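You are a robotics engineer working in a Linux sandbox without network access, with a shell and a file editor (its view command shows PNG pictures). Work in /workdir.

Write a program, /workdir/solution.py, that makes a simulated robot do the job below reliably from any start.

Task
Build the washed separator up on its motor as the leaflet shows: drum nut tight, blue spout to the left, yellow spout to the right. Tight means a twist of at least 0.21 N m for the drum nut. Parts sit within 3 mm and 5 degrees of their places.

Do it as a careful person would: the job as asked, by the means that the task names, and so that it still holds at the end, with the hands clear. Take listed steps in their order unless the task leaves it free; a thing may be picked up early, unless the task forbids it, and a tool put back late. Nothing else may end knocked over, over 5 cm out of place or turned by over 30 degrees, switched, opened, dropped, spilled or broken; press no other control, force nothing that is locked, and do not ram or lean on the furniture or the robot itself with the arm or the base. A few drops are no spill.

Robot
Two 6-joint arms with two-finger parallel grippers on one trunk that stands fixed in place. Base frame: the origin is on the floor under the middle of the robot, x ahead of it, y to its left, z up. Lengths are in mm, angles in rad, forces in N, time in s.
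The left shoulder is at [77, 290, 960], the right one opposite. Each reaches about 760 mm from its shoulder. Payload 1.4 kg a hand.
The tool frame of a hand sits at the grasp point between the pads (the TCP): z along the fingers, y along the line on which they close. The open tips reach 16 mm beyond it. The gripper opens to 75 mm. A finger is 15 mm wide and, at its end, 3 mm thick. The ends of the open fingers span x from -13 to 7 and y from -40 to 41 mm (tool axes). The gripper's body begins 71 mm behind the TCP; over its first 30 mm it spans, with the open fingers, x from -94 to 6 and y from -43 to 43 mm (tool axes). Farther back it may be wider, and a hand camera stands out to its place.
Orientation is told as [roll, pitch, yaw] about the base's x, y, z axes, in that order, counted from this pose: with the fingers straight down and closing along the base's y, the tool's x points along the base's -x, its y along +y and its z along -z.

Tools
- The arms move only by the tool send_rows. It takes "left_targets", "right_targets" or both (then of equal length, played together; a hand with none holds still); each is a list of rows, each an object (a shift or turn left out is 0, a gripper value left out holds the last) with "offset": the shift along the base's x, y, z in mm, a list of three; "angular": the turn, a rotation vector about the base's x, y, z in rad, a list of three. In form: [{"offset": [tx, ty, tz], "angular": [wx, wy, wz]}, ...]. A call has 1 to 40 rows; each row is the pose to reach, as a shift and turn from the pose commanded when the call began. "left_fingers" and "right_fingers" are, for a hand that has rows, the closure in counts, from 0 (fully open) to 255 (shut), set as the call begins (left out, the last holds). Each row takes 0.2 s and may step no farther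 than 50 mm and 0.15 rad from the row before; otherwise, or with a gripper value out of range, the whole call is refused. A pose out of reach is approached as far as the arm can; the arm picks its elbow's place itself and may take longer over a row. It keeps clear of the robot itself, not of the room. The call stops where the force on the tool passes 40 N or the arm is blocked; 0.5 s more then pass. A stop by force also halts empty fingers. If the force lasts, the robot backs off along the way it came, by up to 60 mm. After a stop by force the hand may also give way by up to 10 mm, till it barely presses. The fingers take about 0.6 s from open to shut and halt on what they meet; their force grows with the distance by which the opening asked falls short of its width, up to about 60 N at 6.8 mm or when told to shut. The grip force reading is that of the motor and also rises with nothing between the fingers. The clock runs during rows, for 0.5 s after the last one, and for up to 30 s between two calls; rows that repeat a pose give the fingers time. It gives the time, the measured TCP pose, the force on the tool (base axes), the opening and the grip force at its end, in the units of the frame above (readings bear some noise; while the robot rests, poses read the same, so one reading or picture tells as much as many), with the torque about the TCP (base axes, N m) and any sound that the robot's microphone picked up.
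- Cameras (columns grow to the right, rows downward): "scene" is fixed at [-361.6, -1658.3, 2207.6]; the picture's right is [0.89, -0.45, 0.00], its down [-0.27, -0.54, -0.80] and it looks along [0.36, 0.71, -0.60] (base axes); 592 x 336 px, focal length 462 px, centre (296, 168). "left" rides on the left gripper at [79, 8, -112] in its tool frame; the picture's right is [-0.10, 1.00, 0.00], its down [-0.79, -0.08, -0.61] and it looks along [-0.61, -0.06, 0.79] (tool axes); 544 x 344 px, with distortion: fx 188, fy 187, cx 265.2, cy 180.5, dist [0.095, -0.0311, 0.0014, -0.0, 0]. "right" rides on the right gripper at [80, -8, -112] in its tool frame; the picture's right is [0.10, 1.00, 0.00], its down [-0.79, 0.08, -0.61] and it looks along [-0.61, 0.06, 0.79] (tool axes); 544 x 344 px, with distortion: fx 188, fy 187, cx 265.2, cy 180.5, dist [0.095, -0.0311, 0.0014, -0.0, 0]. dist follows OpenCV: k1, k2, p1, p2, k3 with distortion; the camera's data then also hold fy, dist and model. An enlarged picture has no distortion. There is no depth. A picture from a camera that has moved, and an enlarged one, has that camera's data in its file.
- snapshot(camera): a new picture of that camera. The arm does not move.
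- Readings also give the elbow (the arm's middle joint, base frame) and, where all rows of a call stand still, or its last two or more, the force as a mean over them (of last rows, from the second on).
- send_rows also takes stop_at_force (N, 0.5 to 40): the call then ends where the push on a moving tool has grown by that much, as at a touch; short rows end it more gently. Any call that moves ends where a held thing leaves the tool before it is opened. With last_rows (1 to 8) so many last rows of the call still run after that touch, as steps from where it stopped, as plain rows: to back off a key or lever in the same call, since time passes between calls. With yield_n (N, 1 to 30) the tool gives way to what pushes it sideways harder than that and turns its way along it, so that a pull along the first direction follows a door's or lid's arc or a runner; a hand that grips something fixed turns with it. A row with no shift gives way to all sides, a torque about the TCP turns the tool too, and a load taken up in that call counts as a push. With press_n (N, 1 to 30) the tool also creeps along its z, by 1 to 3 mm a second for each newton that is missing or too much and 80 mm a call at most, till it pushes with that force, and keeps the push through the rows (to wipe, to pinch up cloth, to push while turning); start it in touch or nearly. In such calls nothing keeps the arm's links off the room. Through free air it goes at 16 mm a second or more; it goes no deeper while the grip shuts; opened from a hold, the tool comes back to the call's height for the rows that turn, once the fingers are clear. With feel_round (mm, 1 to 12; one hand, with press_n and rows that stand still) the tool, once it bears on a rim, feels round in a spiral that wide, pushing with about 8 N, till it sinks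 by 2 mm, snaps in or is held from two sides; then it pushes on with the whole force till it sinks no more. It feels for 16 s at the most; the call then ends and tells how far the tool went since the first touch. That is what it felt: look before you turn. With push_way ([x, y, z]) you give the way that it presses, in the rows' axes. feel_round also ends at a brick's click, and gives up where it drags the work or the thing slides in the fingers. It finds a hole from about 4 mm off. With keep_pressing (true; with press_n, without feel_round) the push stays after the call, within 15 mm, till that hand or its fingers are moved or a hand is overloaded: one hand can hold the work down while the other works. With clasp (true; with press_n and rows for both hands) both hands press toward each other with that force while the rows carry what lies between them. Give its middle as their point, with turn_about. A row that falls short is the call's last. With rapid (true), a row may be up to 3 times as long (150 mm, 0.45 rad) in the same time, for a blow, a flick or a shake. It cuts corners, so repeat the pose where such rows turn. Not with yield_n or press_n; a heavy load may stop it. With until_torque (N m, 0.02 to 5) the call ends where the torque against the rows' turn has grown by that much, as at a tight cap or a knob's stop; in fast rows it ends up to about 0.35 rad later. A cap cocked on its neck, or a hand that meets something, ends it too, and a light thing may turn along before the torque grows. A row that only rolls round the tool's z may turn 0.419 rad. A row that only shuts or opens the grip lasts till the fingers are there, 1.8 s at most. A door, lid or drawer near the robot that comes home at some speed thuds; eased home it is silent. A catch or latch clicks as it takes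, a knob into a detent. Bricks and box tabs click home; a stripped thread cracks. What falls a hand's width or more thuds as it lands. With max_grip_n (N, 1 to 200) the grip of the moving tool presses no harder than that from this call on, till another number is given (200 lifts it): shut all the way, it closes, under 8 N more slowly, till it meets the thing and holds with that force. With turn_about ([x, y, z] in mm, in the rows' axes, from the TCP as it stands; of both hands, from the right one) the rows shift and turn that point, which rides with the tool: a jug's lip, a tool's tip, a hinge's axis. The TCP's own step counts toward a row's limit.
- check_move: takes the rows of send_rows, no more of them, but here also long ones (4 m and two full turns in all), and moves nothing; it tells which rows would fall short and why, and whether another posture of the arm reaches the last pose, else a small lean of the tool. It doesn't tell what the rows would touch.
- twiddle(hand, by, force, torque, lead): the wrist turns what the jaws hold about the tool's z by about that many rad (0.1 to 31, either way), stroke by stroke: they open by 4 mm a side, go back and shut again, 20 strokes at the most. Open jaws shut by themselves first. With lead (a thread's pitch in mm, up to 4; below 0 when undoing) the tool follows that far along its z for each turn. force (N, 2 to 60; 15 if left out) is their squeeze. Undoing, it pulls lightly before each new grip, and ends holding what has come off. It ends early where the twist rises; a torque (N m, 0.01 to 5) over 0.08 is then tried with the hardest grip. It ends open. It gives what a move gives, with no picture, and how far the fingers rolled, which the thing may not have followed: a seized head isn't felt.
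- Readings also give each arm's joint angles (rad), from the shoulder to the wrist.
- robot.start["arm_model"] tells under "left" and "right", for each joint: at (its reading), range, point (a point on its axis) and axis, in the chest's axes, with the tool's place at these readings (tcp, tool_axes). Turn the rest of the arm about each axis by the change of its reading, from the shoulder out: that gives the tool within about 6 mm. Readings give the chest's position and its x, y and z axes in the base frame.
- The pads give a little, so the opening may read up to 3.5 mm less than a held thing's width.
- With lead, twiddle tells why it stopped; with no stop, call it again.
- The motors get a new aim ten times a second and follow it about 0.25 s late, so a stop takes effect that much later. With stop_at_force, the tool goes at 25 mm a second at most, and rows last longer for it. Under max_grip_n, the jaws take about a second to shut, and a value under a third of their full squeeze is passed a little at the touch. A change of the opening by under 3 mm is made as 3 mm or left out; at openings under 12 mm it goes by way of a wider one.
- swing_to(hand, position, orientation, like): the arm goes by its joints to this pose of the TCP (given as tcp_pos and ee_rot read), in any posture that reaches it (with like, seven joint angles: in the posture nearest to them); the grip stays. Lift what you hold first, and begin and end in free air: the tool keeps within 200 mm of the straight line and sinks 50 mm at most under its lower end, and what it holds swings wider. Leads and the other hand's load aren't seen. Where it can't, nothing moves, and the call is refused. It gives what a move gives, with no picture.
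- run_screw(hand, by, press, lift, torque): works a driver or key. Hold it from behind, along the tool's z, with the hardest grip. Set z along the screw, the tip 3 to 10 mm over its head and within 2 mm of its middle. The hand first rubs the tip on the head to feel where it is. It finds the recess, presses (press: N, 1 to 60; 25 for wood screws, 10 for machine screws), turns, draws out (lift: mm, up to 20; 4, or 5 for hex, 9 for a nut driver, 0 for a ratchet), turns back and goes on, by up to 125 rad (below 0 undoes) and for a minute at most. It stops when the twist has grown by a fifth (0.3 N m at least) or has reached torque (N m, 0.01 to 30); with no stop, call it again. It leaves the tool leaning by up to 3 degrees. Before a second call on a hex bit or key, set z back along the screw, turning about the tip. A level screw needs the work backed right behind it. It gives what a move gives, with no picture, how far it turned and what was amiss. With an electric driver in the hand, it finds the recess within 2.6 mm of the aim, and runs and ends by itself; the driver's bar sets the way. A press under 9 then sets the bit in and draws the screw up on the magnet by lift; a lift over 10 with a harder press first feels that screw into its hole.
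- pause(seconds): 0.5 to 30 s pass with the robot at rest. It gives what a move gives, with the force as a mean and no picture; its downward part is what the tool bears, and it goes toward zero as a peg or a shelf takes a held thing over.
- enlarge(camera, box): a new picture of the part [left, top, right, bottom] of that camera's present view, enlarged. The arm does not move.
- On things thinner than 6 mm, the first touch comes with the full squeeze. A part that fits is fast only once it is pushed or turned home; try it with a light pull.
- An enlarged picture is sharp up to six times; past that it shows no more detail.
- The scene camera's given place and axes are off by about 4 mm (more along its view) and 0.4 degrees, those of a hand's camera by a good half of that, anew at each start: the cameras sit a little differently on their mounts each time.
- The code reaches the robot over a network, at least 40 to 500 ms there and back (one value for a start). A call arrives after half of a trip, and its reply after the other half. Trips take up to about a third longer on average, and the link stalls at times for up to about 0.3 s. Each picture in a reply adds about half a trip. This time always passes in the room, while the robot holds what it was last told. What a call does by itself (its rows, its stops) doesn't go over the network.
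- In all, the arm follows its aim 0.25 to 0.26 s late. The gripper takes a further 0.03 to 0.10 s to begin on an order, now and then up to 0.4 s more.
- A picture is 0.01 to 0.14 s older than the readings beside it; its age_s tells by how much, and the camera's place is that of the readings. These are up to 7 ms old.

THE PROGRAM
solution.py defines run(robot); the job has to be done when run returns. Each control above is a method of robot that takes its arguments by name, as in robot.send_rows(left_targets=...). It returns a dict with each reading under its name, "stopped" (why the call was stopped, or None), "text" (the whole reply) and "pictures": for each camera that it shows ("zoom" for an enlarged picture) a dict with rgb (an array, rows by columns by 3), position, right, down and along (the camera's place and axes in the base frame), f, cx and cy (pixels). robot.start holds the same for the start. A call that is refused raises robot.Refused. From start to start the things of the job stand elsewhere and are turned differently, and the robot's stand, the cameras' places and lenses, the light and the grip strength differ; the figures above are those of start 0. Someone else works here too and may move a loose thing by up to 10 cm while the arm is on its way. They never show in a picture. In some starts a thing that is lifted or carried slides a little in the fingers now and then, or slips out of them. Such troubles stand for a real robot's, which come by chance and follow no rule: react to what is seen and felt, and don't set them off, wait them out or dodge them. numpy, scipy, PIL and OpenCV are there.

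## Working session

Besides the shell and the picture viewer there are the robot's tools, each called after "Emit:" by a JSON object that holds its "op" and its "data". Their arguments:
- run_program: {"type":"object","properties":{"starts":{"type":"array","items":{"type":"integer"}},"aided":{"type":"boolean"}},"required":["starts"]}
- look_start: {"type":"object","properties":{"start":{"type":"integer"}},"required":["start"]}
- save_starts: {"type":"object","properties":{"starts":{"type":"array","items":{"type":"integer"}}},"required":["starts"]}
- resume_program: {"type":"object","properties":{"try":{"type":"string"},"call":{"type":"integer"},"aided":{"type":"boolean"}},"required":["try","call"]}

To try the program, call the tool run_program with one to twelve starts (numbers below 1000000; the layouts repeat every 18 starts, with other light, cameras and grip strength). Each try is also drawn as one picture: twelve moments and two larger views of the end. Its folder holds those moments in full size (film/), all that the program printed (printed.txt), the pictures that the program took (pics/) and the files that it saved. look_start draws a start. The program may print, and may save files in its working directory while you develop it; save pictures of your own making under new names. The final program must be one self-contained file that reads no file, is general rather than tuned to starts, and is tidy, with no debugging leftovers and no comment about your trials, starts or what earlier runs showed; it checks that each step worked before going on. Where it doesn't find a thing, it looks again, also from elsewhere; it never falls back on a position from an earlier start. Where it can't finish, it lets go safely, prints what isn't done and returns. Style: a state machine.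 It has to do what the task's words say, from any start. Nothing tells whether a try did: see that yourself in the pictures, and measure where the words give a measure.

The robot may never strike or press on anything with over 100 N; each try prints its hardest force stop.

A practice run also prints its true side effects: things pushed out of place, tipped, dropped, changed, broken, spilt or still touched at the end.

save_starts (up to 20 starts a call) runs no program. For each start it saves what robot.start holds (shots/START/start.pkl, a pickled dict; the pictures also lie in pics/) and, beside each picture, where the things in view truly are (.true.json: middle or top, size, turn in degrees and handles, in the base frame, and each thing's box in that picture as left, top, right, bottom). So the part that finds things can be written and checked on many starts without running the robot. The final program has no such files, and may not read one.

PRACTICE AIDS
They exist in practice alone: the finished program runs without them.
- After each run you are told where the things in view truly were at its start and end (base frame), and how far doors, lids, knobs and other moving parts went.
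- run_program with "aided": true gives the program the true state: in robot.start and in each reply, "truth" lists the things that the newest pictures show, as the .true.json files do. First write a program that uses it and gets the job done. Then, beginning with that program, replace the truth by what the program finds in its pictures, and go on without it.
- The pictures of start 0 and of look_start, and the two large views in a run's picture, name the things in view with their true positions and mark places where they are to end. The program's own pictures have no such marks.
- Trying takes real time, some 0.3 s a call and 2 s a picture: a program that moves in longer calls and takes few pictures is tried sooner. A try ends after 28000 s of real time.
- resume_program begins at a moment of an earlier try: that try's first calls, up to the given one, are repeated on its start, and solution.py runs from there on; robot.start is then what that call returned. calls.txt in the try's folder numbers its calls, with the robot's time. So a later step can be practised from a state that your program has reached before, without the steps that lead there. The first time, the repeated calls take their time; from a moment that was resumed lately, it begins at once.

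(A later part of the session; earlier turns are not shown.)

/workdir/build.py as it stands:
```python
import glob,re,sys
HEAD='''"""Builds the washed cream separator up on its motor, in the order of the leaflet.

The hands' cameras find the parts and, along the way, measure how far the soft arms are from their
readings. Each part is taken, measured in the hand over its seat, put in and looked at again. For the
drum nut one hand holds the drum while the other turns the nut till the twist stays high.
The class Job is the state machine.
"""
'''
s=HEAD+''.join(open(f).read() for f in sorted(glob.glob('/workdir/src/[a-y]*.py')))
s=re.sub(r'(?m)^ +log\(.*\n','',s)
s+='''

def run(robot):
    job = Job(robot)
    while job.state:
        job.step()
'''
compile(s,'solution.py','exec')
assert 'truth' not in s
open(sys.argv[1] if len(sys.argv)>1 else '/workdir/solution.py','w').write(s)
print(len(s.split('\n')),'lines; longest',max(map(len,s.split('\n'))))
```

```bash
cd /workdir; cat src/g_job.py
```

```text
# ---------------------------------------------------------------- the job

class Job:
    """The state machine. Each state is a method that returns the name of the next one."""
    MOST_STEPS = 500
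    MOST_TROUBLES = 6
    LEEWAY = np.array([5, 4, 6 * DEG, 3 * DEG])
    CENTRED = 1.8
    STUCK = 4.5
    # Where a part that stands on the rim is tried next: along and across the hand.
    PECKS = np.array([(0, 0, 0), (-2.7, 0, 0), (2.7, 0, 0), (-1.3, 2.3, 0), (1.3, -2.3, 0), (-1.3, -2.3, 0), (1.3, 2.3, 0),
                      (-5.4, 0, 0), (5.4, 0, 0)])
    BEARING = 4.5
    RUNNING_TWIST, FULL_TWIST, LEAST_TWIST = 0.2, 0.42, 0.3

    def __init__(self, robot):
        self.robot = robot
        self.calibration, self.arms = make_arms(robot)
        self.scene = Scene(self.calibration, self.arms)
        self.eyes = Eyes(self.scene)
        self.state, self.steps = 'survey', 0
        self.part = self.scene.motor
        self.plan = self.arm = self.goal = self.strokes = self.failed = None

    def step(self):
        self.steps += 1
        try:
            self.state = getattr(self, self.state)()
        except (Trouble, ValueError, self.robot.Refused) as trouble:
            print('Trouble in state %s: %s' % (self.state, trouble))
            log('TROUBLE', trouble)
            self.failed = self.state
            self.part.troubles += 1
            self.state = 'recover' if self.part.troubles < self.MOST_TROUBLES else 'give_up'
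        if self.state and self.steps > self.MOST_STEPS:
            self.state = 'give_up'

    # ------------------------------------------------------------ helpers

    def seat_of(self, part):
        motor = self.scene.motor.body
        return Body(part.kind.shape, motor.point(part.seat),
                    motor.rot @ about(2, part.kind.tube.heading if part.kind.tube else 0))

    def held(self):
        """Where the part in the hand is now."""
        pos, rot = self.arm.pose()
        return Body(self.part.kind.shape, pos + rot @ self.part.hold[0], rot @ self.part.hold[1])

    def note_hold(self, body):
        pos, rot = self.arm.pose()
        self.part.hold = rot.T @ (body.pos - pos), rot.T @ body.rot

    def holding(self):
        width = self.part.kind.grip.width
        return max(width - 5, 0.8) < self.arm.opening < width + 3

    def check_hold(self):
        if not self.holding():
            raise Trouble('the %s is not in the hand' % self.part.kind.name)

    def hand_for(self, lift, rot=None):
        """The hand's pose that holds the part so high over its goal."""
        rot = self.plan.put_rot if rot is None else rot
        return self.goal.pos + lift * UP - rot @ self.part.hold[0], rot

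    def hover_height(self):
        return self.part.kind.clear + Plan.HOVER - self.part.seat if self.plan.final else 35.0

    def aim_hand(self, aside=0.0):
        """Turns the planned attitude till the part, as it sits in the hand, is as upright at its goal
        as joints and room allow. Returns by how much."""
        arm, kind, turned, before = self.arm, self.part.kind, self.part.hold[1], self.plan.put_rot
        yaws, shares = (a.ravel() for a in np.meshgrid(np.linspace(-0.6, 0.6, 13), np.linspace(0, 1, 5)))
        righting = turn_vector(swing(before @ turned[:, 2], UP))
        rot = about(2, yaws) @ turn(np.outer(shares, righting)) @ before
        if kind.tube:
            rot = about(2, bearing(self.goal.rot[:, 0]) - bearing(rot @ turned[:, 0])) @ rot
        costs = 100 * (1 - shares) * norm(righting) + 2 * abs(yaws - aside)
        for lift in (kind.drop * self.plan.final, self.hover_height()):
            q = arm.joints(*self.hand_for(lift, rot))
            room, gap = joint_room(q), self.scene.gaps(arm_spheres(arm, q, arm.opening)[:, 2 * TIP_SPHERES:]).min(1)
            costs += 100 * (room < 0.01) + 2 * np.maximum(0, 1 - room / 0.1) ** 2 + 0.1 * np.maximum(0, 4 - gap) ** 2
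        self.plan.put_rot = rot[costs.argmin()]
        return norm(turn_vector(self.plan.put_rot @ before.T))

    def over_motor(self, pos):
        return norm((pos - self.scene.motor.body.pos) * FLAT) < 45

    def fit_stack(self, view, others, leeway=3.0):
        bodies = [self.scene.motor.body] + [part.body for part in self.scene.parts if part.placed]
        return match(view, Body(Stack(bodies), bodies[0].pos), (leeway, leeway, leeway, 0.002 * leeway), others)

    def rings(self):
        """The motor and the wide rings that are built on it so far."""
        return [self.scene.motor] + [part for part in self.scene.parts if part.placed and part.kind.shape.radius > 50]

    def stack_points(self):
        return frame_points(self.rings()[-1].body, 6)[:24]

    def on_axis(self, stack, height):
        """The middle of the topmost ring by the fitted stack; high up, the motor's known place counts too."""
        point, rings = stack.point(height), self.rings()
        toward = (self.scene.motor.body.pos - point) * FLAT / 2
        return point + rings[-1].offset + unit(toward) * min(norm(toward), 0.6 * (len(rings) - 1), 1.5)

    def middle_for(self, part):
        """Where a part with play is to lie: on the motor's axis, so that the rings' play does not add up.
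        The float follows its chamber."""
        return self.seat_of(part).pos + (part.kind is FLOAT) * self.rings()[-1].offset

    def picture_of(self, arm, body):
        """An enlarged picture of the part, and of the separator if it is to go there."""
        points = [frame_points(body, 10)] + [self.stack_points()] * self.plan.final
        if self.part.kind.tube:
            points.append(carried(self.part.kind.tube.spheres, body.pos, body.rot)[:, :3])
        return arm.look(np.vstack(points))

    # ------------------------------------------------------------ finding and taking a part

    def survey(self):
        self.eyes.survey()
        return 'choose'

    def choose(self):
        self.eyes.learn()
        waiting = [part for part in self.scene.parts if not part.placed]
        if not waiting:
            return 'finish'
        self.part, self.arm = waiting[0], None
        if self.part.body is None:
            return 'search'
        self.plan = Plan(self.scene, self.part, self.seat_of(self.part))
        self.arm, self.goal = self.plan.arm, self.plan.goal
        return 'approach'

    def search(self):
        self.eyes.search(self.part)
        if self.part.body is None:
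            raise Trouble('the %s is not to be seen' % self.part.kind.name)
        return 'choose'

    def approach(self):
        """Comes down over the part in stages, and makes sure at each that it is still there."""
        arm, part, kind, rot = self.arm, self.part, self.part.kind, self.plan.take_rot
        for stage, above in enumerate(Plan.STAND_OFF):
            pos = kind.grip.hand_place(part.body.pos, rot, self.plan.side) + (kind.depth() + above) * UP
            if stage:
                arm.move(pos, rot, 90)
            else:
                self.eyes.travel(arm, pos, rot, kind.grip.opening)
            view, fit = self.eyes.examine(arm, part.body, (2.5, 2.5, 1.5, 0.015) if stage else (5, 5, 2.5, 0.02), part)
            if fit.count < 25:
                continue
            if fit.support < 0.55:
                part.forget(part.body.pos)
                raise Trouble('the %s is not where it was' % kind.name)
            if not stage and part.landmark is not None and norm(fit.pos - part.body.pos) < 8:
                self.calibration.add(arm.name, view, fit, part.landmark, part.height)
            part.body.pos = fit.pos
            turned = kind.tube.turn_in(view, part.body, self.scene.bodies(part), 0.5) if kind.tube else None
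            part.body.rot = part.body.rot @ about(2, turned or 0)
        return 'grasp'

    def grasp(self):
        arm, part, kind, rot = self.arm, self.part, self.part.kind, self.plan.take_rot
        pos = kind.grip.hand_place(part.body.pos, rot, self.plan.side)
        if arm.move(pos, rot, 40):
            raise Trouble('the hand met something on its way to the %s' % kind.name)
        arm.settle(pos, (1.5, 1.5, 1.2))
        if norm(arm.pose()[0] - pos) > 5:
            raise Trouble('the hand does not get to the %s' % kind.name)
        self.note_hold(part.body)
        offset, turned = part.hold
        offset[1] = -self.plan.side * kind.grip.offset * np.cos(kind.grip.flare) - kind.grip.height * turned[1, 2]
        arm.grip(0, kind.grip.force)
        self.check_hold()
        arm.bear(kind.weight, part.body.pos)
        part.forget(part.body.pos)
        arm.move(pos + self.plan.lift * UP, rot, 50)
        self.check_hold()
        return 'carry'

    # ------------------------------------------------------------ putting it in its place

    def carry(self):
        self.aim_hand()
        self.eyes.travel(self.arm, *self.hand_for(self.hover_height()), part=self.part)
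        self.check_hold()
        return 'align'

    def align(self):
        """Measures, in one picture, how the part sits in the hand and where its seat is."""
        arm, part, kind = self.arm, self.part, self.part.kind
        view = self.picture_of(arm, self.held())
        pos, rot = arm.pose()
        guess, pads = self.held(), pos + rot @ kind.grip.pad
        fit = match_held(view, guess, pads)
        log('   held', kind.name, round(fit.support, 2), rot.T @ (fit.pos - guess.pos), np.degrees(fit.rot[:2, 2]))
        if fit.support < 0.5:
            raise Trouble('the %s is not to be seen in the hand' % kind.name)
        if kind is RING:
            fit.pos = view.eye + HELD_RING_SCALE * (fit.pos - view.eye)
        if kind.tube:
            swung = bearing(fit.point(kind.grip.height) - pads) - bearing(guess.point(kind.grip.height) - pads)
            turned = kind.tube.turn_in(view, fit, [], 0.5)
            log('   tube', turned and turned / DEG, wrap(swung) / DEG)
            fit.rot = fit.rot @ about(2, swung if turned is None else turned)
        self.note_hold(fit)
        arm.bear(kind.weight, fit.pos)
        if self.plan.final:
            stack = self.fit_stack(view, [fit])
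            if stack.support < 0.5:
                raise Trouble('the separator does not look as it should')
            self.goal.pos = self.on_axis(stack, kind.mouth) + (part.seat - kind.mouth) * UP
            log('   axis', stack.point(kind.mouth) - self.scene.motor.body.point(kind.mouth))
        if self.aim_hand() > 0.18:
            return 'carry'
        return 'insert' if self.plan.final else 'set_down'

    def hover(self, lift, tolerance):
        pos, rot = self.hand_for(lift)
        self.arm.move(pos, rot, 60)
        self.arm.settle(pos, tolerance)
        self.check_hold()
        log('   at mouth' if tolerance[0] == 1 else '   hover', self.arm.pose()[0] - pos)

    def lower(self, lift, feel=0.0):
        """Lowers the part to this height over its goal, or feels round for the way there. Tells whether it is there."""
        pos, rot = self.hand_for(lift)
        if feel:
            self.arm.circle(pos, rot, feel)
        else:
            self.arm.move(pos, rot, 30)
        self.check_hold()
        log('   felt' if feel else '   inserted', lift, self.arm.pose()[0] - pos)
        return self.arm.pose()[0][2] - pos[2] < self.STUCK

    def insert(self):
        """Enters the part; where it stands on the rim, it is lifted and tried a little to one side."""
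        kind, aim = self.part.kind, self.goal.pos
        mouth = kind.mouth - self.part.seat
        self.hover(kind.clear - self.part.seat, (2.5, 2.5, 3))
        for shift in self.PECKS @ about(2, np.pi / 2 - bearing(self.plan.put_rot[:, 1])):
            self.goal.pos = aim + shift
            self.hover(mouth + 6, (1, 1, 2.5))
            if self.lower(max(mouth - 8, kind.drop - 2)):
                return 'seat'
        raise Trouble('the %s does not go in' % kind.name)

    def seat(self):
        """Takes the entered part down to where it is let go, and one with play to the middle of that."""
        kind = self.part.kind
        if not any(self.lower(kind.drop - 2, feel) for feel in (0, 3, 5.5, 8, 10)):
            raise Trouble('the %s does not go home' % kind.name)
        if kind.loose:
            self.goal.pos = self.middle_for(self.part)
            if norm((self.held().pos - self.goal.pos) * FLAT) > 0.7:
                self.hover(kind.drop + 1, (0.6, 0.6, 2.5))
        return 'release'

    def set_down(self):
        self.arm.move(*self.hand_for(8), 60)
        self.arm.move(*self.hand_for(-4), 20)
        return 'release'

    def release(self):
        arm, part, kind = self.arm, self.part, self.part.kind
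        arm.grip(kind.grip.opening)
        part.hold = None
        part.body = Body(kind.shape, self.goal.pos + (kind is NUT and self.plan.final) * NUT.drop * UP, self.goal.rot)
        arm.bear(0, part.body.pos)
        pos, rot = arm.pose()
        arm.move(pos + self.plan.retreat() * UP, rot, 60)
        return 'check_ring' if kind is RING and self.plan.final else 'check'

    def inspect(self):
        """A picture of the part that was put down and the fit to it: from where the hand is, or else from above."""
        part, kind = self.part, self.part.kind
        leeway, wanted = (2, 2, 2.5, 0.03), 0.45
        for arm in itertools.chain([self.arm], self.eyes.vantages(part.body.point(kind.shape.top), 200, 0.55)):
            view = self.picture_of(arm, part.body)
            fit = match(view, part.body, leeway, self.scene.bodies(part))
            if fit.support > wanted and fit.count > 30:
                return view, fit
            leeway, wanted = (4, 4, 4, 0.06), 0.6
        part.forget(part.body.pos)
        raise Trouble('the %s is not in its place' % kind.name)

    def check(self):
        """Sees whether the part sits where it should; if not, it is taken again from where it is."""
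        part, kind = self.part, self.part.kind
        view, fit = self.inspect()
        miss = fit.pos - self.on_axis(self.fit_stack(view, [fit]), part.seat) if self.plan.final else None
        part.body = Body(kind.shape, fit.pos, part.body.rot)
        turned = self.eyes.sight_tube(part, view, self.LEEWAY[3]) if kind.tube else 0.0
        part.body.rot = part.body.rot @ about(2, turned)
        if not self.plan.final:
            part.height, part.landmark = 0, self.calibration.new_landmark(fit.pos)
            return 'choose'
        log('   sits', kind.name, miss, round(lean(fit.rot) / DEG, 1), round(turned / DEG, 1), round(fit.support, 2), round(fit.count))
        if kind is NUT:
            if miss[2] < NUT.drop - 3:
                return 'hold_drum'
            miss[2] -= NUT.drop
        faults = np.abs([norm(miss * FLAT), miss[2], lean(fit.rot), turned]) / self.LEEWAY
        allowed = 2 if kind in (DISC, DIVIDER) else 1 + 0.2 * part.troubles
        if faults.max() > allowed:
            raise Trouble('the %s does not sit right' % kind.name)
        if kind is NUT:
            return 'hold_drum'
        seat = self.seat_of(part)
        if kind.loose:
            guess = Body(kind.shape, seat.pos + (fit.pos - seat.pos) * FLAT)
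            middle = match(view, guess, (2, 2, 0.7, 0.004), self.scene.bodies(part)).pos
            log('   middle', kind.name, middle - seat.pos)
            if norm((middle - [seat.pos, self.middle_for(part)]) * FLAT).max() > self.CENTRED * allowed:
                raise Trouble('the %s is off the middle' % kind.name)
            part.offset = 0.7 * (middle - seat.pos) * FLAT
        part.body, part.placed = seat, True
        return 'choose'

    def sight_ring(self):
        """Finds the ring's seat and the ring on it anew. Tells whether both show."""
        ring = self.part
        view = self.picture_of(self.arm, ring.body)
        stack = self.fit_stack(view, [ring.body])
        seat = stack.point(ring.seat)
        fit = match(view, Body(RING_OUTLINE, seat + UP), (3, 3, 0.5, 0.012), self.scene.bodies(ring))
        log('   ring', fit.pos - seat, round(lean(fit.rot) / DEG, 1), round(fit.support, 2), round(stack.support, 2))
        if min(stack.support, fit.support) < 0.55:
            return False
        self.goal.pos, ring.body.pos = seat, fit.pos
        return True

    def check_ring(self):
        """The ring does not find its seat by itself: it may lie on the lip, off the middle."""
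        ring = self.part
        for self.arm in itertools.chain([self.arm], self.eyes.vantages(ring.body.pos, 200, 0.4)):
            if self.sight_ring():
                break
        else:
            return 'check'
        if norm((ring.body.pos - self.goal.pos) * FLAT) > 1.3 + 0.3 * ring.nudges and ring.nudges < 5:
            return 'centre_ring'
        ring.body, ring.placed = self.seat_of(ring), True
        return 'choose'

    def centre_ring(self):
        """Shuts the jaws lightly on the drum base, which pushes the ring to the middle."""
        ring, grip = self.part, CENTRING_GRIP
        ring.nudges += 1
        over = RING.clear + Plan.HOVER - ring.seat
        arm, rot = self.scene.hand_across(grip, self.goal.pos, ring.body.pos - self.goal.pos, (0, 20, over))
        log('plan squeeze', arm.name, round(bearing(rot[:, 1]) / DEG), round(lean(rot) / DEG), round(bearing(ring.body.pos - self.goal.pos) / DEG))
        self.arm = arm
        self.eyes.travel(arm, grip.hand_place(ring.body.pos + over * UP, rot, 0), rot, grip.opening)
        for lift in (24, 9):
            self.sight_ring()
            pos = grip.hand_place(ring.body.pos + lift * UP, rot, 0)
            arm.move(pos, rot, 60)
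        arm.settle(pos, (1, 1, 1.5))
        pos = grip.hand_place(self.goal.pos, rot, 0)
        arm.move(pos, rot, 15)
        arm.grip(0, grip.force)
        arm.grip(grip.opening)
        arm.move(pos + over * UP, rot, 50)
        return 'check_ring'

    # ------------------------------------------------------------ tightening the nut

    def hold_drum(self):
        """One hand takes the drum by its cover, the other comes over the nut."""
        cover = next(part for part in self.scene.parts if part.kind is COVER)
        strokes = Strokes(self.scene, cover, self.part)
        log('   strokes', strokes.holder.name, np.array([strokes.hold_yaw, strokes.hold_pitch, strokes.pitch, strokes.start, strokes.end]) / DEG)
        holder, self.arm = strokes.holder, strokes.turner
        self.eyes.travel(holder, *strokes.holder_pose(2), Arm.WIDEST)
        self.strokes = strokes
        for stage in (1, 0):
            view = holder.look(np.vstack([frame_points(cover.body, 25), frame_points(self.part.body, 10)]))
            stack = self.fit_stack(view, [self.part.body], 4)
            if stack.support < 0.5:
                raise Trouble('the drum does not look as it should')
            strokes.drum = stack.point(cover.seat)
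            pos, rot = strokes.holder_pose(stage)
            holder.move(pos, rot, 30)
            holder.settle(pos, (1.5, 1.5, 2))
        holder.grip(0, DRUM_GRIP.force)
        if abs(holder.opening - DRUM_GRIP.width + 1) > 3:
            raise Trouble('the drum is not in the hand')
        holder.press(self.BEARING)
        yaw = strokes.looking_yaw(Strokes.OVER)
        self.eyes.go(self.arm, self.arm.joints(*strokes.turner_pose(yaw, Strokes.OVER)), TURNING_GRIP.opening)
        self.sight_nut()
        self.swing_turner(yaw, strokes.start, Strokes.OVER)
        self.arm.move(*strokes.turner_pose(strokes.start), 40)
        self.turned, self.twist, self.stops, self.misses = 0.0, self.FULL_TWIST, 0, 0
        return 'turn_nut'

    def swing_turner(self, first, last, lift=0.0, pace=1.12, **options):
        return self.arm.trace(*self.strokes.turner_pose(np.linspace(first, last, 50), lift), 200, pace=pace, **options)

    def sight_nut(self):
        """Finds the nut and its seat anew with the turning hand's camera, as far as they show."""
        nut, strokes = self.part, self.strokes
        view = self.picture_of(self.arm, nut.body)
        fit, stack = match(view, nut.body, (2.5, 2.5, 4, 0.03)), self.fit_stack(view, [nut.body], 2)
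        log('   nut', fit.pos - stack.point(nut.seat), [(t['name'], t['yaw'], t['foot_top_z'][0], t['tilt']) for t in self.robot.truth or [] if t['name'] in ('drum base', 'drum cover', 'drum nut')])
        if fit.support > 0.5:
            if stack.support > 0.45:
                strokes.seat = stack.point(nut.seat)
            nut.body.pos, strokes.seat[:2] = fit.pos, fit.pos[:2]

    def turn_nut(self):
        """One stroke. The nut is run down briskly till it resists, then turned slowly with the full twist.
        It is tight when stroke after stroke ends on that twist, and the last one hardly turns it."""
        arm, strokes, nut = self.arm, self.strokes, self.part.body
        twist, pace = (self.twist, 0.6) if self.stops else (self.RUNNING_TWIST, 1.12)
        arm.settle(strokes.turner_pose(strokes.start)[0], (3, 3, 1.5))
        arm.grip(0, TURNING_GRIP.force)
        stopped = self.on_nut() and self.swing_turner(strokes.start, strokes.end, -0.5, pace, until_torque=twist)
        on_nut, too_low = self.on_nut(), arm.opening > TURNING_GRIP.width - 1
        arm.grip(TURNING_GRIP.opening)
        strokes.holder.press(self.BEARING)
        arc = wrap(strokes.start - bearing(arm.pose()[1][:, 1]) + np.pi / 2)
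        yaw = strokes.start - arc
        self.turned += arc
        nut.pos[2] = max(nut.pos[2] - arc / (2 * np.pi) * THREAD_LEAD, strokes.seat[2])
        log('   stroke', twist, round(arc, 2), bool(stopped), self.stops, round(nut.pos[2] - strokes.seat[2], 1))
        if not on_nut:
            self.misses += 1
            strokes.seat[2] += 1.5 if too_low else -1.5
        elif 'torque' in (stopped or ''):
            self.stops += 1
            if self.stops == 1:
                self.swing_turner(yaw, strokes.looking_yaw(0))
                yaw = strokes.looking_yaw(0)
                self.sight_nut()
        elif self.stops:
            self.stops = 0
            if nut.pos[2] - strokes.seat[2] < 0.3:
                self.twist = max(0.95 * self.twist, self.LEAST_TWIST)
        self.swing_turner(yaw, strokes.start)
        if on_nut and self.stops >= (3 if arc < 0.3 else 7):
            if nut.pos[2] - strokes.seat[2] > 3.5 + self.part.troubles:
                raise Trouble('the drum nut sticks before it is down')
            return 'leave_drum'
        if self.misses > 5 or self.turned > 2 * np.pi * 15 / THREAD_LEAD:
            raise Trouble('the drum nut does not get tight')
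        return 'turn_nut'

    def on_nut(self):
        return -3.5 < self.arm.opening - TURNING_GRIP.width < -0.4

    def leave_drum(self):
        self.part.body, self.part.placed = self.seat_of(self.part), True
        self.let_drum_go()
        return 'choose'

    def let_drum_go(self):
        strokes = self.strokes
        holder, turner = strokes.holder, strokes.turner
        pos, rot = turner.pose()
        if norm(pos - strokes.seat) < 35:
            turner.grip(TURNING_GRIP.opening)
            turner.move(pos + Strokes.OVER * UP, rot, 50)
        holder.press(0)
        holder.grip(Arm.WIDEST)
        self.eyes.rest(turner)
        for stage in (1, 2):
            holder.move(*strokes.holder_pose(stage), 40)
        self.strokes = None

    # ------------------------------------------------------------ setbacks and the end

    def recover(self):
        """Gets the hands free after a setback, and picks the job up where it stands."""
        arm, part = self.arm, self.part
        if part.kind is MOTOR:
            return 'survey'
        if self.strokes or self.failed == 'hold_drum':
            if self.strokes:
                self.let_drum_go()
            return 'choose' if part.placed else 'check'
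        if arm is None:
            return 'choose'
        if self.failed == 'centre_ring':
            arm.grip(Arm.WIDEST)
            self.eyes.rise(arm, RING.clear - RING.seat)
            return 'check_ring'
        if part.hold is not None:
            if self.holding():
                return self.try_again()
            pos, part.hold = self.held().pos, None
            arm.bear(0, pos)
            if self.over_motor(pos) and self.plan.final and self.failed != 'grasp':
                return 'release'
            part.forget(pos)
        if arm.opening < part.kind.grip.opening - 3:
            arm.grip(part.kind.grip.opening)
        if self.failed in ('approach', 'grasp'):
            part.shunned.append((arm, self.plan.take_rot))
        self.eyes.rise(arm, part.kind.depth() + 20)
        return 'choose'

    def try_again(self):
        """Lifts the held part clear. It is offered again from another side, or put down to be gripped anew."""
        part = self.part
        self.lift_clear()
        if part.troubles % 3 != 2 or part.kind in (DISC, RING, PLUG) or not self.divert():
            self.aim_hand(0.3 * (-1) ** part.troubles)
        return 'carry'

    def lift_clear(self):
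        pos = self.held().pos
        clear = self.part.kind.clear + Plan.HOVER if self.over_motor(pos) else 60
        self.eyes.rise(self.arm, self.calibration.table + clear - pos[2], self.part)

    def divert(self):
        """Makes a free spot of the table the goal of the part in the hand, if one is in reach."""
        arm, part, kept = self.arm, self.part, self.goal
        pos, rot = arm.pose()
        rot = swing(self.held().rot[:, 2], UP) @ rot
        for aside, spot in itertools.product((0, 0.5, -0.5, 1, -1), self.scene.free_spots(part)):
            there = about(2, bearing(spot - arm.foot) - bearing(pos - arm.foot) + aside) @ rot
            self.goal = Body(part.kind.shape, spot, about(2, bearing(there @ part.hold[1][:, 0])))
            path = np.array([arm.joints(*self.hand_for(lift, there)) for lift in (35, 12)])
            if joint_room(path).min() > 0.08 and self.scene.clearances(arm, path, part.kind.grip.opening, part).min() > 8:
                self.plan.put_rot, self.plan.final = there, False
                return True
        self.goal = kept
        return False

    def put_away(self):
        """Stands the part that is in the hand on a free spot of the table, or else on what is under it."""
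        self.lift_clear()
        if self.divert():
            self.carry()
        pos, rot = self.arm.pose()
        self.arm.move(pos - (self.held().pos[2] - self.calibration.table + 4) * UP, rot, 25, stop_at_force=8)

    def give_up(self):
        """Lets go safely and tells what is left."""
        steps = []
        if self.strokes:
            steps = [self.let_drum_go]
        elif self.part.hold is not None:
            steps = [self.put_away, lambda: self.arm.grip(self.part.kind.grip.opening),
                     lambda: self.eyes.rise(self.arm, self.part.kind.depth() + 20)]
        for step in steps + [self.withdraw]:
            try:
                step()
            except (Trouble, self.robot.Refused) as trouble:
                print('Trouble while letting go: %s' % trouble)
        left = [part.kind.name for part in self.scene.parts if not part.placed]
        print('Not done: %s.' % (', '.join(left) or 'the last check'))
        return None

    def withdraw(self):
        for arm in self.arms.values():
            self.eyes.rest(arm)

    def finish(self):
        self.withdraw()
        print('The separator is built.')
        return None
```

```bash
cd /workdir; python3 build.py; cp solution.py final_035.py; cat src/ba_parts.py; cat src/d_arm.py
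```

```text
2250 lines; longest 126


# ---------------------------------------------------------------- the separator's parts

class Grip:
    """How a part is held: the pads' point `pad` (x, z in hand axes) meets it at this height, on its axis
    or, with an offset, on its wall, which may flare. The jaws come with a gap on each side."""

    def __init__(self, height, width, gap, force, pad=(0, -9), offset=0.0, flare=0.0):
        self.height, self.width, self.force, self.offset, self.flare = height, width, force, offset, flare
        self.opening = width + 2 * gap
        self.pad = np.array([pad[0], 0., pad[1]])

    def attitude(self, yaw, pitch, side):
        return about(2, yaw) @ about(0, -side * self.flare) @ attitude(0, pitch)

    def hand_place(self, foot, rot, side):
        """The TCP for a hand with this attitude on an upright part with its foot there."""
        return foot + self.height * UP + side * self.offset * unit(rot[..., 1] * FLAT) - apply(rot, self.pad)


class Tube:
    """A spout's tube, which lies along its ring's x axis and is to point this way from the motor's front."""

    def __init__(self, heading, root_height, tip_height):
        self.heading = heading
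        self.spheres = np.linspace([64, 0, root_height, 11.5], [128, 0, tip_height, 9.5], 7)
        self.line = np.linspace(self.spheres[1, :3], self.spheres[-1, :3], 20)

    def turn_in(self, view, ring, others, reach=np.pi):
        """Where the view shows it to point, as a turn from the ring's x axis, or None if it is not seen."""
        angles, radii = np.arange(-reach, reach, 0.25 * DEG), self.line[:, 0]
        points = ring.pos + self.line @ inverse(about(2, angles)) @ ring.rot.T
        pixels = view.project(points)
        shown = view.at(view.hidden, pixels) == 0
        for other in (ring, *others):
            shown &= ~other.hides(points.reshape(-1, 3), view.eye).reshape(shown.shape)
        if reach < np.pi and shown[len(angles) // 2].sum() < 8:
            return None
        hits = view.at(view.coloured_like(ring), pixels) & shown
        middle = np.convolve(np.tile(hits.sum(1), 3), np.ones(31), 'same')[len(angles):2 * len(angles)].argmax()
        near = abs(wrap(angles - angles[middle])) < 0.25
        offsets = wrap(angles[near] - angles[middle])[:, None]
        width = hits[near].sum(0) * 0.25 * DEG * radii
        whole = (width > 12) & (width < 45) & (shown[near] | (abs(offsets) > 15 / radii)).all(0)
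        if whole.sum() < 4:
            return None
        return angles[middle] + np.median((offsets * hits[near]).sum(0)[whole] / hits[near].sum(0)[whole])


class Kind:
    """A sort of part. Heights are those of its foot over the table: rest where it is laid out,
    clear where it passes over what takes it, mouth where it begins to engage, seat when home.
    It is let go `drop` over its seat, and lifted by `lift` to get it free. loose: it has play in the ring
    that bears it. weight (N): given where it makes the arm sag."""

    def __init__(self, name, shape, grip, rest, clear, mouth, seat, drop=0.0, lift=25.0, tube=None, loose=False, weight=0.0):
        self.name, self.shape, self.grip, self.tube, self.loose, self.weight = name, shape, grip, tube, loose, weight
        self.rest, self.clear, self.mouth, self.seat, self.drop, self.lift = rest, clear, mouth, seat, drop, lift

    def depth(self):
        """How far the fingertips go down beside it."""
        return self.shape.top - self.grip.height + 9


def spout_shape(colour, top):
    return Shape([(40, 0), (51, 0), (51, 6), (58, 6), (58, top), (51.9, top), (51.9, 7.4), (41, 7.4), (41, 15), (40, 15)],
                 colour, [(58, top, 0, 1), (51.87, top, 0, 1), (58, 6, 0, .6)], [(58, 6, 58, top, .5)],
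                 [(55, top), (58, top / 2 + 3), (51.8, top - 8)])


MOTOR = Kind('motor', Shape(
    [(0, 0), (76, 0), (76, 8.7), (67, 8.7), (58, 86), (58, 106), (51.9, 106), (51.9, 86), (13.7, 86), (13.7, 87.5),
     (5, 87.5), (5, 98), (3.7, 100), (0, 100)], 'pale',
    [(58, 106, 0, 1), (51.89, 106, 0, 1), (13.68, 87.57, 0, 1), (76.1, 0.7, 0, .5), (51.9, 85.9, 0, .3)],
    [(58, 88, 58, 106, 1)], [(55, 106), (35, 86), (58, 95), (71, 8.7)]), None, rest=0, clear=0, mouth=0, seat=0)
BASE = Kind('drum base', Shape(
    [(0, 0), (35, 0), (35, 17.5), (29.65, 17.5), (29.65, 19), (26.5, 19), (14.5, 32), (14.5, 33.7), (9, 33.7), (9, 81),
     (7.4, 83), (5.9, 83), (5.9, 45), (0, 45)], 'pale',
    [(35, 17.5, 1, 1), (29.65, 17.5, 0, .3), (14.48, 33.7, 0, .7), (5.86, 83, -1, 1.5), (7.44, 83, 0, .7)],
    [(9, 34, 9, 80, 1)], [(32.3, 17.5), (21, 25), (11.8, 33.7)]),
    Grip(60, 18, 10, 60), rest=0, clear=116, mouth=100, seat=87.5)
RING = Kind('rubber ring', Shape(
    [(31, 2), (32.5, 0.4), (34, 2), (32.5, 3.6)], 'black',
    [(32.35, 2, -1, 1, 2), (32.35, 2, 1, 1, -2)], patches=[(32.5, 4)]),
    Grip(2, 4, 5, 12, (-1.5, -12), 32.5), rest=20, clear=180, mouth=125, seat=105, drop=12)
DISC = Kind('cone disc', Shape(
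    [(27.7, 0), (29, 0), (14.6, 16.35), (9.7, 16.35), (9.7, 15.4), (14.1, 15.4)], 'pale',
    [(29, 0, 0, 1), (14.6, 16.35, 0, .6), (9.7, 16.35, 0, 1)], [(29, 0, 14.6, 16.35, 1)], [(22, 8), (12, 16.35)]),
    Grip(0.3, 58, 6, 20, (-1, -10.7)), rest=20, clear=179, mouth=155, seat=107, drop=14, lift=32)
DIVIDER = Kind('dividing disc', Shape(
    [(27.7, 0), (29, 0), (14.6, 16.35), (13.5, 16.35), (13.5, 26.7), (9.65, 26.7), (9.65, 15.4), (14.1, 15.4)], 'red',
    [(29, 0, 0, 1), (13.47, 26.7, 0, 1), (9.62, 26.7, 0, 1), (13.47, 16.3, 0, .5)], [(29, 0, 14.6, 16.35, 1)],
    [(22, 8), (11.6, 26.7)]),
    Grip(25, 27, 8, 30, (-1, -11)), rest=20, clear=179, mouth=155, seat=125, drop=2, lift=32)
COVER = Kind('drum cover', Shape(
    [(31, 0), (34.5, 0), (34.5, 19.5), (17.5, 38.75), (17.5, 48), (9.7, 48), (9.7, 39), (14, 39), (31, 19)], 'pale',
    [(34.5, 19.5, 1, 1), (17.5, 48, 1, 1), (9.7, 48, -1, 1), (17.5, 38.75, 0, .6)],
    [(34.5, 19.5, 17.5, 38.75, .7), (34.5, 1, 34.5, 19.5, .7), (17.5, 39, 17.5, 48, .7)], [(26, 29.2), (13.6, 48)]),
    Grip(47, 35, 8, 60, (-1, -11)), rest=0, clear=179, mouth=131.5, seat=109)
NUT = Kind('drum nut', Shape(
    [(9.2, 0), (16, 0), (16, 10), (15, 11), (9.2, 11)], 'brass',
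    [(15.45, 11, 1, 1), (9.33, 11, -1, 1.5)], patches=[(12.2, 11)], rough=0.55),
    Grip(9, 32, 8, 60, (-1, -11)), rest=0, clear=178, mouth=170.5, seat=157, drop=9)
SKIM_SPOUT = Kind('blue spout', spout_shape('blue', 34), Grip(27, 6, 7, 60, offset=55),
                  rest=0, clear=180, mouth=105, seat=99, tube=Tube(np.pi / 2, 18.2, 12.4), loose=True)
CREAM_SPOUT = Kind('yellow spout', spout_shape('yellow', 50), Grip(43, 6, 7, 60, offset=55),
                   rest=0, clear=180, mouth=133, seat=126.5, tube=Tube(-np.pi / 2, 24.7, 11.8), loose=True)
CHAMBER = Kind('float chamber', Shape(
    [(0, 0), (51, 0), (51, 6), (58, 6), (58, 10.2), (29.5, 10.2), (29.5, 43), (26.8, 43), (26.8, 11), (0, 11)], 'pale',
    [(58, 10.2, 0, 1), (29.53, 43, 0, 1), (26.79, 43, 0, 1), (58, 6, 0, .5)], [(29.5, 11, 29.5, 43, .3)],
    [(50, 10.2), (38, 10.2), (28.2, 43)]),
    Grip(30, 59, 8, 60), rest=0, clear=188, mouth=176.5, seat=170, loose=True)
FLOAT = Kind('float', Shape(
    [(0, 0), (20.7, 0), (23.2, 2.7), (23.2, 7.6), (20.7, 10.1), (5.6, 10.1), (5.6, 20), (4.3, 21.3), (0, 21.3)], 'orange',
    [(20.7, 7.63, 0, 1, 2.67), (20.7, 2.67, 0, 1, 2.67), (5.81, 10.3, 0, .5), (4.31, 20, 0, 1, 1.5)],
    [(23.37, 2.67, 23.37, 7.63, 1), (5.81, 10.3, 5.81, 20, 1)], [(19, 10.3), (12, 10.3)]),
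    Grip(20, 12, 6, 25, (-1, -11)), rest=0, clear=224, mouth=213, seat=181, drop=6, loose=True)
BOWL = Kind('milk bowl', Shape(
    [(7.3, 0), (26, 0), (26, 7), (48, 9), (58, 15), (68, 28), (76, 40), (80.5, 50), (83.5, 76.6), (85.2, 78.4), (84.2, 80),
     (82.4, 80), (81.4, 78.4), (78, 50), (73.5, 40), (66, 29), (56, 17), (46, 12), (10.5, 12), (10.5, 22.5), (7.3, 22.5)],
    'pale', [(84.31, 80.07, 0, .7), (85.34, 78.42, 1, .4), (81.23, 78.48, 0, 1), (7.24, 22.5, -1, 1.5), (10.5, 22.5, 0, .7)],
    patches=[(83, 79.5), (20, 12.5), (36, 12.5)]),
    Grip(68, 3, 10, 60, offset=79, flare=8 * DEG), rest=0, clear=226, mouth=213, seat=205, loose=True, weight=1.9)
PLUG = Kind('milk plug', Shape(
    [(0, 0), (3.8, 0), (5.6, 2), (5.6, 19.5), (4.15, 23.5), (4.15, 75.9), (9.4, 75.9), (10.4, 76.9), (10.4, 88.7),
     (9.4, 89.7), (0, 89.7)], 'green',
    [(9.47, 88.7, 0, 1, 1.2), (9.47, 76.9, 0, 1, 1.2), (3.84, 2, 0, .5, 2)],
    [(4.38, 25.5, 4.38, 75.7, 1), (10.67, 76.9, 10.67, 88.7, 1), (5.84, 3, 5.84, 19.5, 1)],
    [(6, 89.9), (10.6, 83), (4.35, 50)]),
    Grip(85, 22, 8, 30), rest=5, clear=240, mouth=227, seat=210, drop=2, lift=34, loose=True)
RING_OUTLINE = Shape(RING.shape.profile, 'black', RING.shape.rims[:1], patches=RING.shape.patches)
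HELD_RING_SCALE = 0.985
HARDEST = 200
CENTRING_GRIP = Grip(0, 70, 2.5, 15, (-1, -10))
DRUM_GRIP = Grip(11, 69, 3, HARDEST, (-1, -10))
TURNING_GRIP = Grip(10.5, 32, 8, HARDEST, (-1, -11))
THREAD_LEAD = 1.5
DISC_PITCH = 3.0
LEAFLET = [BASE, RING] + 6 * [DISC] + [DIVIDER, COVER, NUT, SKIM_SPOUT, CREAM_SPOUT, CHAMBER, FLOAT, BOWL, PLUG]

# What the parts are laid out on, measured from their feet.
PEG = Shape([(0, -20), (58, -20), (58, -11), (13, -11), (9, 19.5), (0, 19.5)])
BOARD = Shape([(0, -20), (58, -20), (58, -11), (0, -11)])
STAND = Shape([(0, -5), (26, -5), (26, 19), (0, 19)])
BOARD_TOP = 9.0
SUPPORTS = {DISC: PEG, DIVIDER: PEG, RING: BOARD, PLUG: STAND}
RAILS = np.array([(x, y, -3, 3.5) for x in np.linspace(-36, 36, 13) for y in (-14, 14)])
LUG_EDGES = np.array([(x, side * y, z, 0, 1, 0) for side in (1, -1) for x, z in ((-12, 0), (12, 6))
                      for y in np.linspace(80, 94, 9)])


def lug_scores(view, motor, angles):
    """How well the motor's two lugs show for each turn of the motor."""
    facing = inverse(about(2, angles))
    shown = ~motor.hides(motor.pos + LUG_EDGES[:, :3], view.eye)
    edges = LUG_EDGES[shown]
    return shown.mean() * view.edge_share(motor.pos + edges[:, :3] @ facing, edges[:, 3:] @ facing, np.ones(len(edges)), 1)


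# ---------------------------------------------------------------- moving an arm

class Arm:
    """One arm with its gripper and camera; all poses are true ones, as far as they are known."""
    FRICTION_LAG = np.array([2.6, 5.0, 5.0, 4.0, 4.5, 4.0]) * 1e-3
    STIFFNESS = np.array([80., 80., 80., 10., 10., 10.])
    WIDEST = 75.0
    FELL_SHORT = ('out of reach', "the robot's body")

    def __init__(self, robot, name, calibration):
        self.robot, self.name, self.calibration = robot, name, calibration
        self.foot = calibration.feet[name]
        self.lens = robot.start['pictures'][name]
        self.posture = Posture(self.read_joints(*read_pose(robot.start, name)), np.zeros(6))
        self.note(robot.start)
        self.relax()
        self.other = None

    def read_joints(self, pos, rot):
        return joints_for(pos - self.foot, rot)

    def set_posture(self, q):
        self.posture = Posture(q, np.clip(self.posture.slack + (q - self.posture.q) / 0.003, -1, 1))

    def note(self, reply):
        self.set_posture(self.read_joints(*read_pose(reply, self.name)))
        self.opening = reply[self.name + '_opening']
        self.force = np.array(reply[self.name + '_contact_force'])
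        self.moment = np.array(reply[self.name + '_moment'])

    def pose(self):
        return self.calibration.hand_pose(self.name, self.posture)

    def joints(self, pos, rot):
        return self.calibration.joints(self.name, pos, rot)

    def send(self, path, opening=None, **options):
        """Plays joint readings as rows. Returns why the call was stopped, or None."""
        start, start_rot, _, _ = chain(self.commanded)
        pos, rot, _, _ = chain(np.array(path))
        options[self.name + '_targets'] = [{'offset': (p - start).tolist(), 'angular': w.tolist()}
                                           for p, w in zip(pos, turn_vector(rot @ start_rot.T))]
        if opening is not None:
            options[self.name + '_fingers'] = int(round(255 * (1 - np.clip(opening / self.WIDEST, 0, 1))))
        reply = self.robot.send_rows(**options)
        self.commanded = np.array(path[-1])
        for arm in (self, self.other):
            arm.note(reply)
            if reply['stopped'] or arm is self and any(words in reply['text'] for words in self.FELL_SHORT):
                arm.relax()
        return reply['stopped']

    def relax(self):
        """After a stop the robot takes the measured pose for the commanded one."""
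        self.commanded, self.lead, self.trim, self.push = self.posture.q, np.zeros(6), np.zeros(6), np.zeros(6)

    def aim(self):
        """The joint readings at which the arm is meant to be."""
        return self.commanded - self.lead - self.trim - self.push

    def rows_along(self, joints, speed, pace):
        """Spaces rows along a dense joint path, easing in and out."""
        joints = np.vstack([self.aim(), joints])
        pos, rot, _, _ = chain(joints)
        cost = np.maximum.reduce([norm(np.diff(pos, axis=0)) / min(0.2 * speed, 37),
                                  norm(turn_vector(rot[1:] @ inverse(rot[:-1]))) / (0.115 * pace),
                                  abs(np.diff(joints, axis=0)).max(1) / 0.15])
        done = np.r_[0, np.cumsum(cost + 1e-9)]
        count = int(np.ceil(done[-1] + 0.9))
        ease = np.minimum(1, 0.55 * np.minimum(np.arange(count) + 1, count - np.arange(count)))
        marks = np.cumsum(ease) / ease.sum() * done[-1]
        return np.stack([np.interp(marks, done, column) for column in joints.T], 1)

    def follow(self, joints, speed=210, pace=1.0, **options):
        """Moves through a dense path of joint readings, leading each joint by its friction."""
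        rows = self.rows_along(joints, speed, pace)
        steps = np.diff(np.vstack([self.aim(), rows]), axis=0)
        for first in range(0, len(rows), 39):
            path = []
            for row, step in zip(rows[first:first + 39], steps[first:]):
                self.lead = np.clip(self.lead + 5 * step, -self.FRICTION_LAG, self.FRICTION_LAG)
                path.append(row + self.lead + self.trim + self.push)
            stopped = self.send(path + path[-1:], **options)
            if stopped:
                return stopped
        return None

    def trace(self, pos, rot, speed, **options):
        """Moves through a dense list of poses."""
        joints = self.joints(pos, rot)
        if joint_room(joints[-1]) < -0.02:
            raise Trouble('a pose is out of reach')
        return self.follow(joints, speed, **options)

    def move(self, pos, rot, speed=120, **options):
        """Moves in a straight line."""
        start, start_rot = self.calibration.hand_pose(self.name, Posture(self.aim()))
        twist = turn_vector(rot @ start_rot.T)
        t = np.linspace(0, 1, int(max(norm(pos - start) / 5, norm(twist) / 0.03)) + 2)[1:, None]
        return self.trace(start + t * (pos - start), turn(t * twist) @ start_rot, speed, **options)

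    def settle(self, pos, tolerance):
        """Nudges the hand against its friction till the readings put it at the place (per axis).
        The joints move as little as they can, and one that has to turn back gets its lead the other way."""
        for gain in (0.9, 0.7, 0.7, 0.7, 0.7):
            miss = pos - self.pose()[0]
            if norm(miss / tolerance) < 1:
                return
            tcp, _, points, axes = chain(self.posture.q)
            levers = np.cross(axes, tcp - np.array(points))
            nudge = np.linalg.lstsq(np.vstack([levers.T, 80 * np.transpose(axes), 25 * np.eye(6)]),
                                    np.r_[miss * min(gain, 8 / norm(miss)), np.zeros(9)], rcond=None)[0]
            turned = np.where(abs(nudge) * norm(levers) > 0.6, np.sign(nudge) * self.FRICTION_LAG - self.lead, 0)
            self.lead, self.trim = self.lead + turned, self.trim + nudge - 0.45 * turned
            self.send([self.commanded + nudge + 0.55 * turned] * 2)

    def circle(self, pos, rot, radius):
        """Feels once round a place, and back to it."""
        a = np.linspace(0, 3 * np.pi, 60)
        r = radius * np.minimum(1, np.minimum(a, a[::-1]) / (np.pi / 2))
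        self.trace(pos + np.c_[r * np.cos(a), r * np.sin(a), 0 * a], rot, 3.5 * radius)

    def bear(self, weight, point):
        """From the next move on, leads each soft joint as far as it needs to carry this weight (N) there."""
        _, _, points, axes = chain(self.posture.q)
        torques = [axis @ np.cross(point - self.foot - joint, weight * UP) for joint, axis in zip(points, axes)]
        self.push = np.array(torques) / 1000 / self.STIFFNESS

    def press(self, force):
        """Bears straight down with this force (N)."""
        before = self.push
        self.bear(-force, self.pose()[0])
        if abs(self.push - before).max() > 0.002:
            self.send(self.commanded + np.outer([0.25, 0.5, 0.75, 1, 1], self.push - before))

    def grip(self, opening, force=None):
        options = {} if force is None else {'max_grip_n': force}
        return self.send([self.commanded], opening, **options)

    def look(self, points=None):
        """A picture: the whole view, or an enlargement round the given points."""
        if points is not None:
            pixels = View(self.lens, *self.calibration.camera_pose(self.name, self.posture)).project(points)
        for _ in range(3):
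            if points is None:
                picture = self.robot.snapshot(camera=self.name)['pictures'][self.name]
            else:
                picture = enlarge(self.robot, self.name, pixels, self.lens['rgb'].shape)
            eye, axes = camera_place(picture)
            mount_eye, mount_axes = self.calibration.mounts[self.name]
            rot = axes @ mount_axes.T
            before = self.pose()[0]
            self.set_posture(self.read_joints(eye - rot @ mount_eye, rot))
            if norm(self.pose()[0] - before) < 1.5:
                break
        view = View(picture, *self.calibration.camera_pose(self.name, self.posture))
        view.posture, view.hand = self.posture, self.name
        pos, rot = self.pose()
        solids = [np.array(PALM)] + mirrored(FINGER_TIP, self.opening) + mirrored(FINGER_ROOT, self.opening)
        view.hide([pos + solid @ rot.T for solid in solids], int(view.focal[0] / 110) + 1)
        return view

    def refresh(self, view):
        """Puts a view's camera where the calibration now has it."""
        view.eye, view.axes = self.calibration.camera_pose(self.name, view.posture)
        return view


def sight_fingers(arm):
    """Finds the open fingertips against something pale, to learn how the camera sits on the hand."""
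    pos, rot = arm.pose()
    tips = np.array([point for point, in mirrored([FINGER_POINT], arm.opening)])
    view = arm.look(pos + (tips[:, None] + grid([9, 9, 9], 9)).reshape(-1, 3) @ rot.T)
    pos, rot = arm.pose()
    grey = np.log(view.image.mean(2) + 20)
    shifts = grid([3.5, 3.5, 0], 0.1)[:, :2] / view.pixel_size(pos)
    found = []
    for tip, solid in zip(tips, mirrored(FINGER_TIP, arm.opening)):
        corners = cv2.convexHull(view.project(pos + solid @ rot.T).astype(np.float32))[:, 0]
        point = view.project(pos + rot @ tip)
        sides = np.roll(corners, -1, 0) - corners
        line = np.vstack([corner + np.arange(0, 1, 1.5 / norm(side))[:, None] * side
                          for corner, side in zip(corners, sides)])
        line = line[norm(line - point) < 11 / view.pixel_size(pos)]
        outward = unit(line - point - 8 / view.pixel_size(pos) * unit(corners.mean(0) - point))
        step = (view.at(grey, line + 2 * outward + shifts[:, None])
                - view.at(grey, line - 2 * outward + shifts[:, None])).mean(1)
        if step.max() > 0.15:
            found.append((tip, (point + shifts[step.argmax()] - view.centre) / view.focal))
    _, axes = arm.calibration.mount(arm.name)
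    for tip, ray in found:
        seen = axes.T @ rot.T @ view.axes @ np.r_[ray, 1]
        arm.calibration.tips[arm.name].append((tip, seen[:2] / seen[2]))
    return len(found)


def read_pose(reply, hand):
    return np.array(reply[hand + '_tcp_pos'], float), Rotation.from_euler('xyz', reply[hand + '_ee_rot']).as_matrix()


def enlarge(robot, camera, pixels, shape):
    """An enlarged picture round these pixels of the camera's whole view."""
    size = np.array(shape[1::-1], float)
    low, high = np.clip(pixels.min(0), 0, size), np.clip(pixels.max(0), 0, size)
    half = size / 2 * np.clip(((high - low) / size).max(), 1 / 5.5, 0.95)
    middle = np.clip((low + high) / 2, half, size - half)
    box = np.rint(np.r_[middle - half, middle + half]).astype(int).tolist()
    return robot.enlarge(camera=camera, box=box)['pictures']['zoom']


def make_arms(robot):
    feet, mounts = {}, {}
    for hand in HANDS:
        points = robot.start['arm_model'][hand]['point']
        feet[hand] = np.array(robot.start['chest position']) + [points[0][0], points[0][1], points[1][2]]
        pos, rot = read_pose(robot.start, hand)
        eye, axes = camera_place(robot.start['pictures'][hand])
        mounts[hand] = rot.T @ (eye - pos), rot.T @ axes
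    calibration = Calibration(feet, mounts)
    left, right = (Arm(robot, hand, calibration) for hand in HANDS)
    left.other, right.other = right, left
    return calibration, {'left': left, 'right': right}


def frame_points(body, margin):
    """Points round a body, to aim a picture by."""
    a = np.linspace(0, 2 * np.pi, 12, endpoint=False)
    rims = body.shape.rims
    ring = np.c_[np.cos(a), np.sin(a), 0 * a]
    return body.pos + np.vstack([ring * (r + margin) + (z + side * margin / 2) * UP
                                 for r, z in rims[:, :2] for side in (1, -1)]) @ body.rot.T
```

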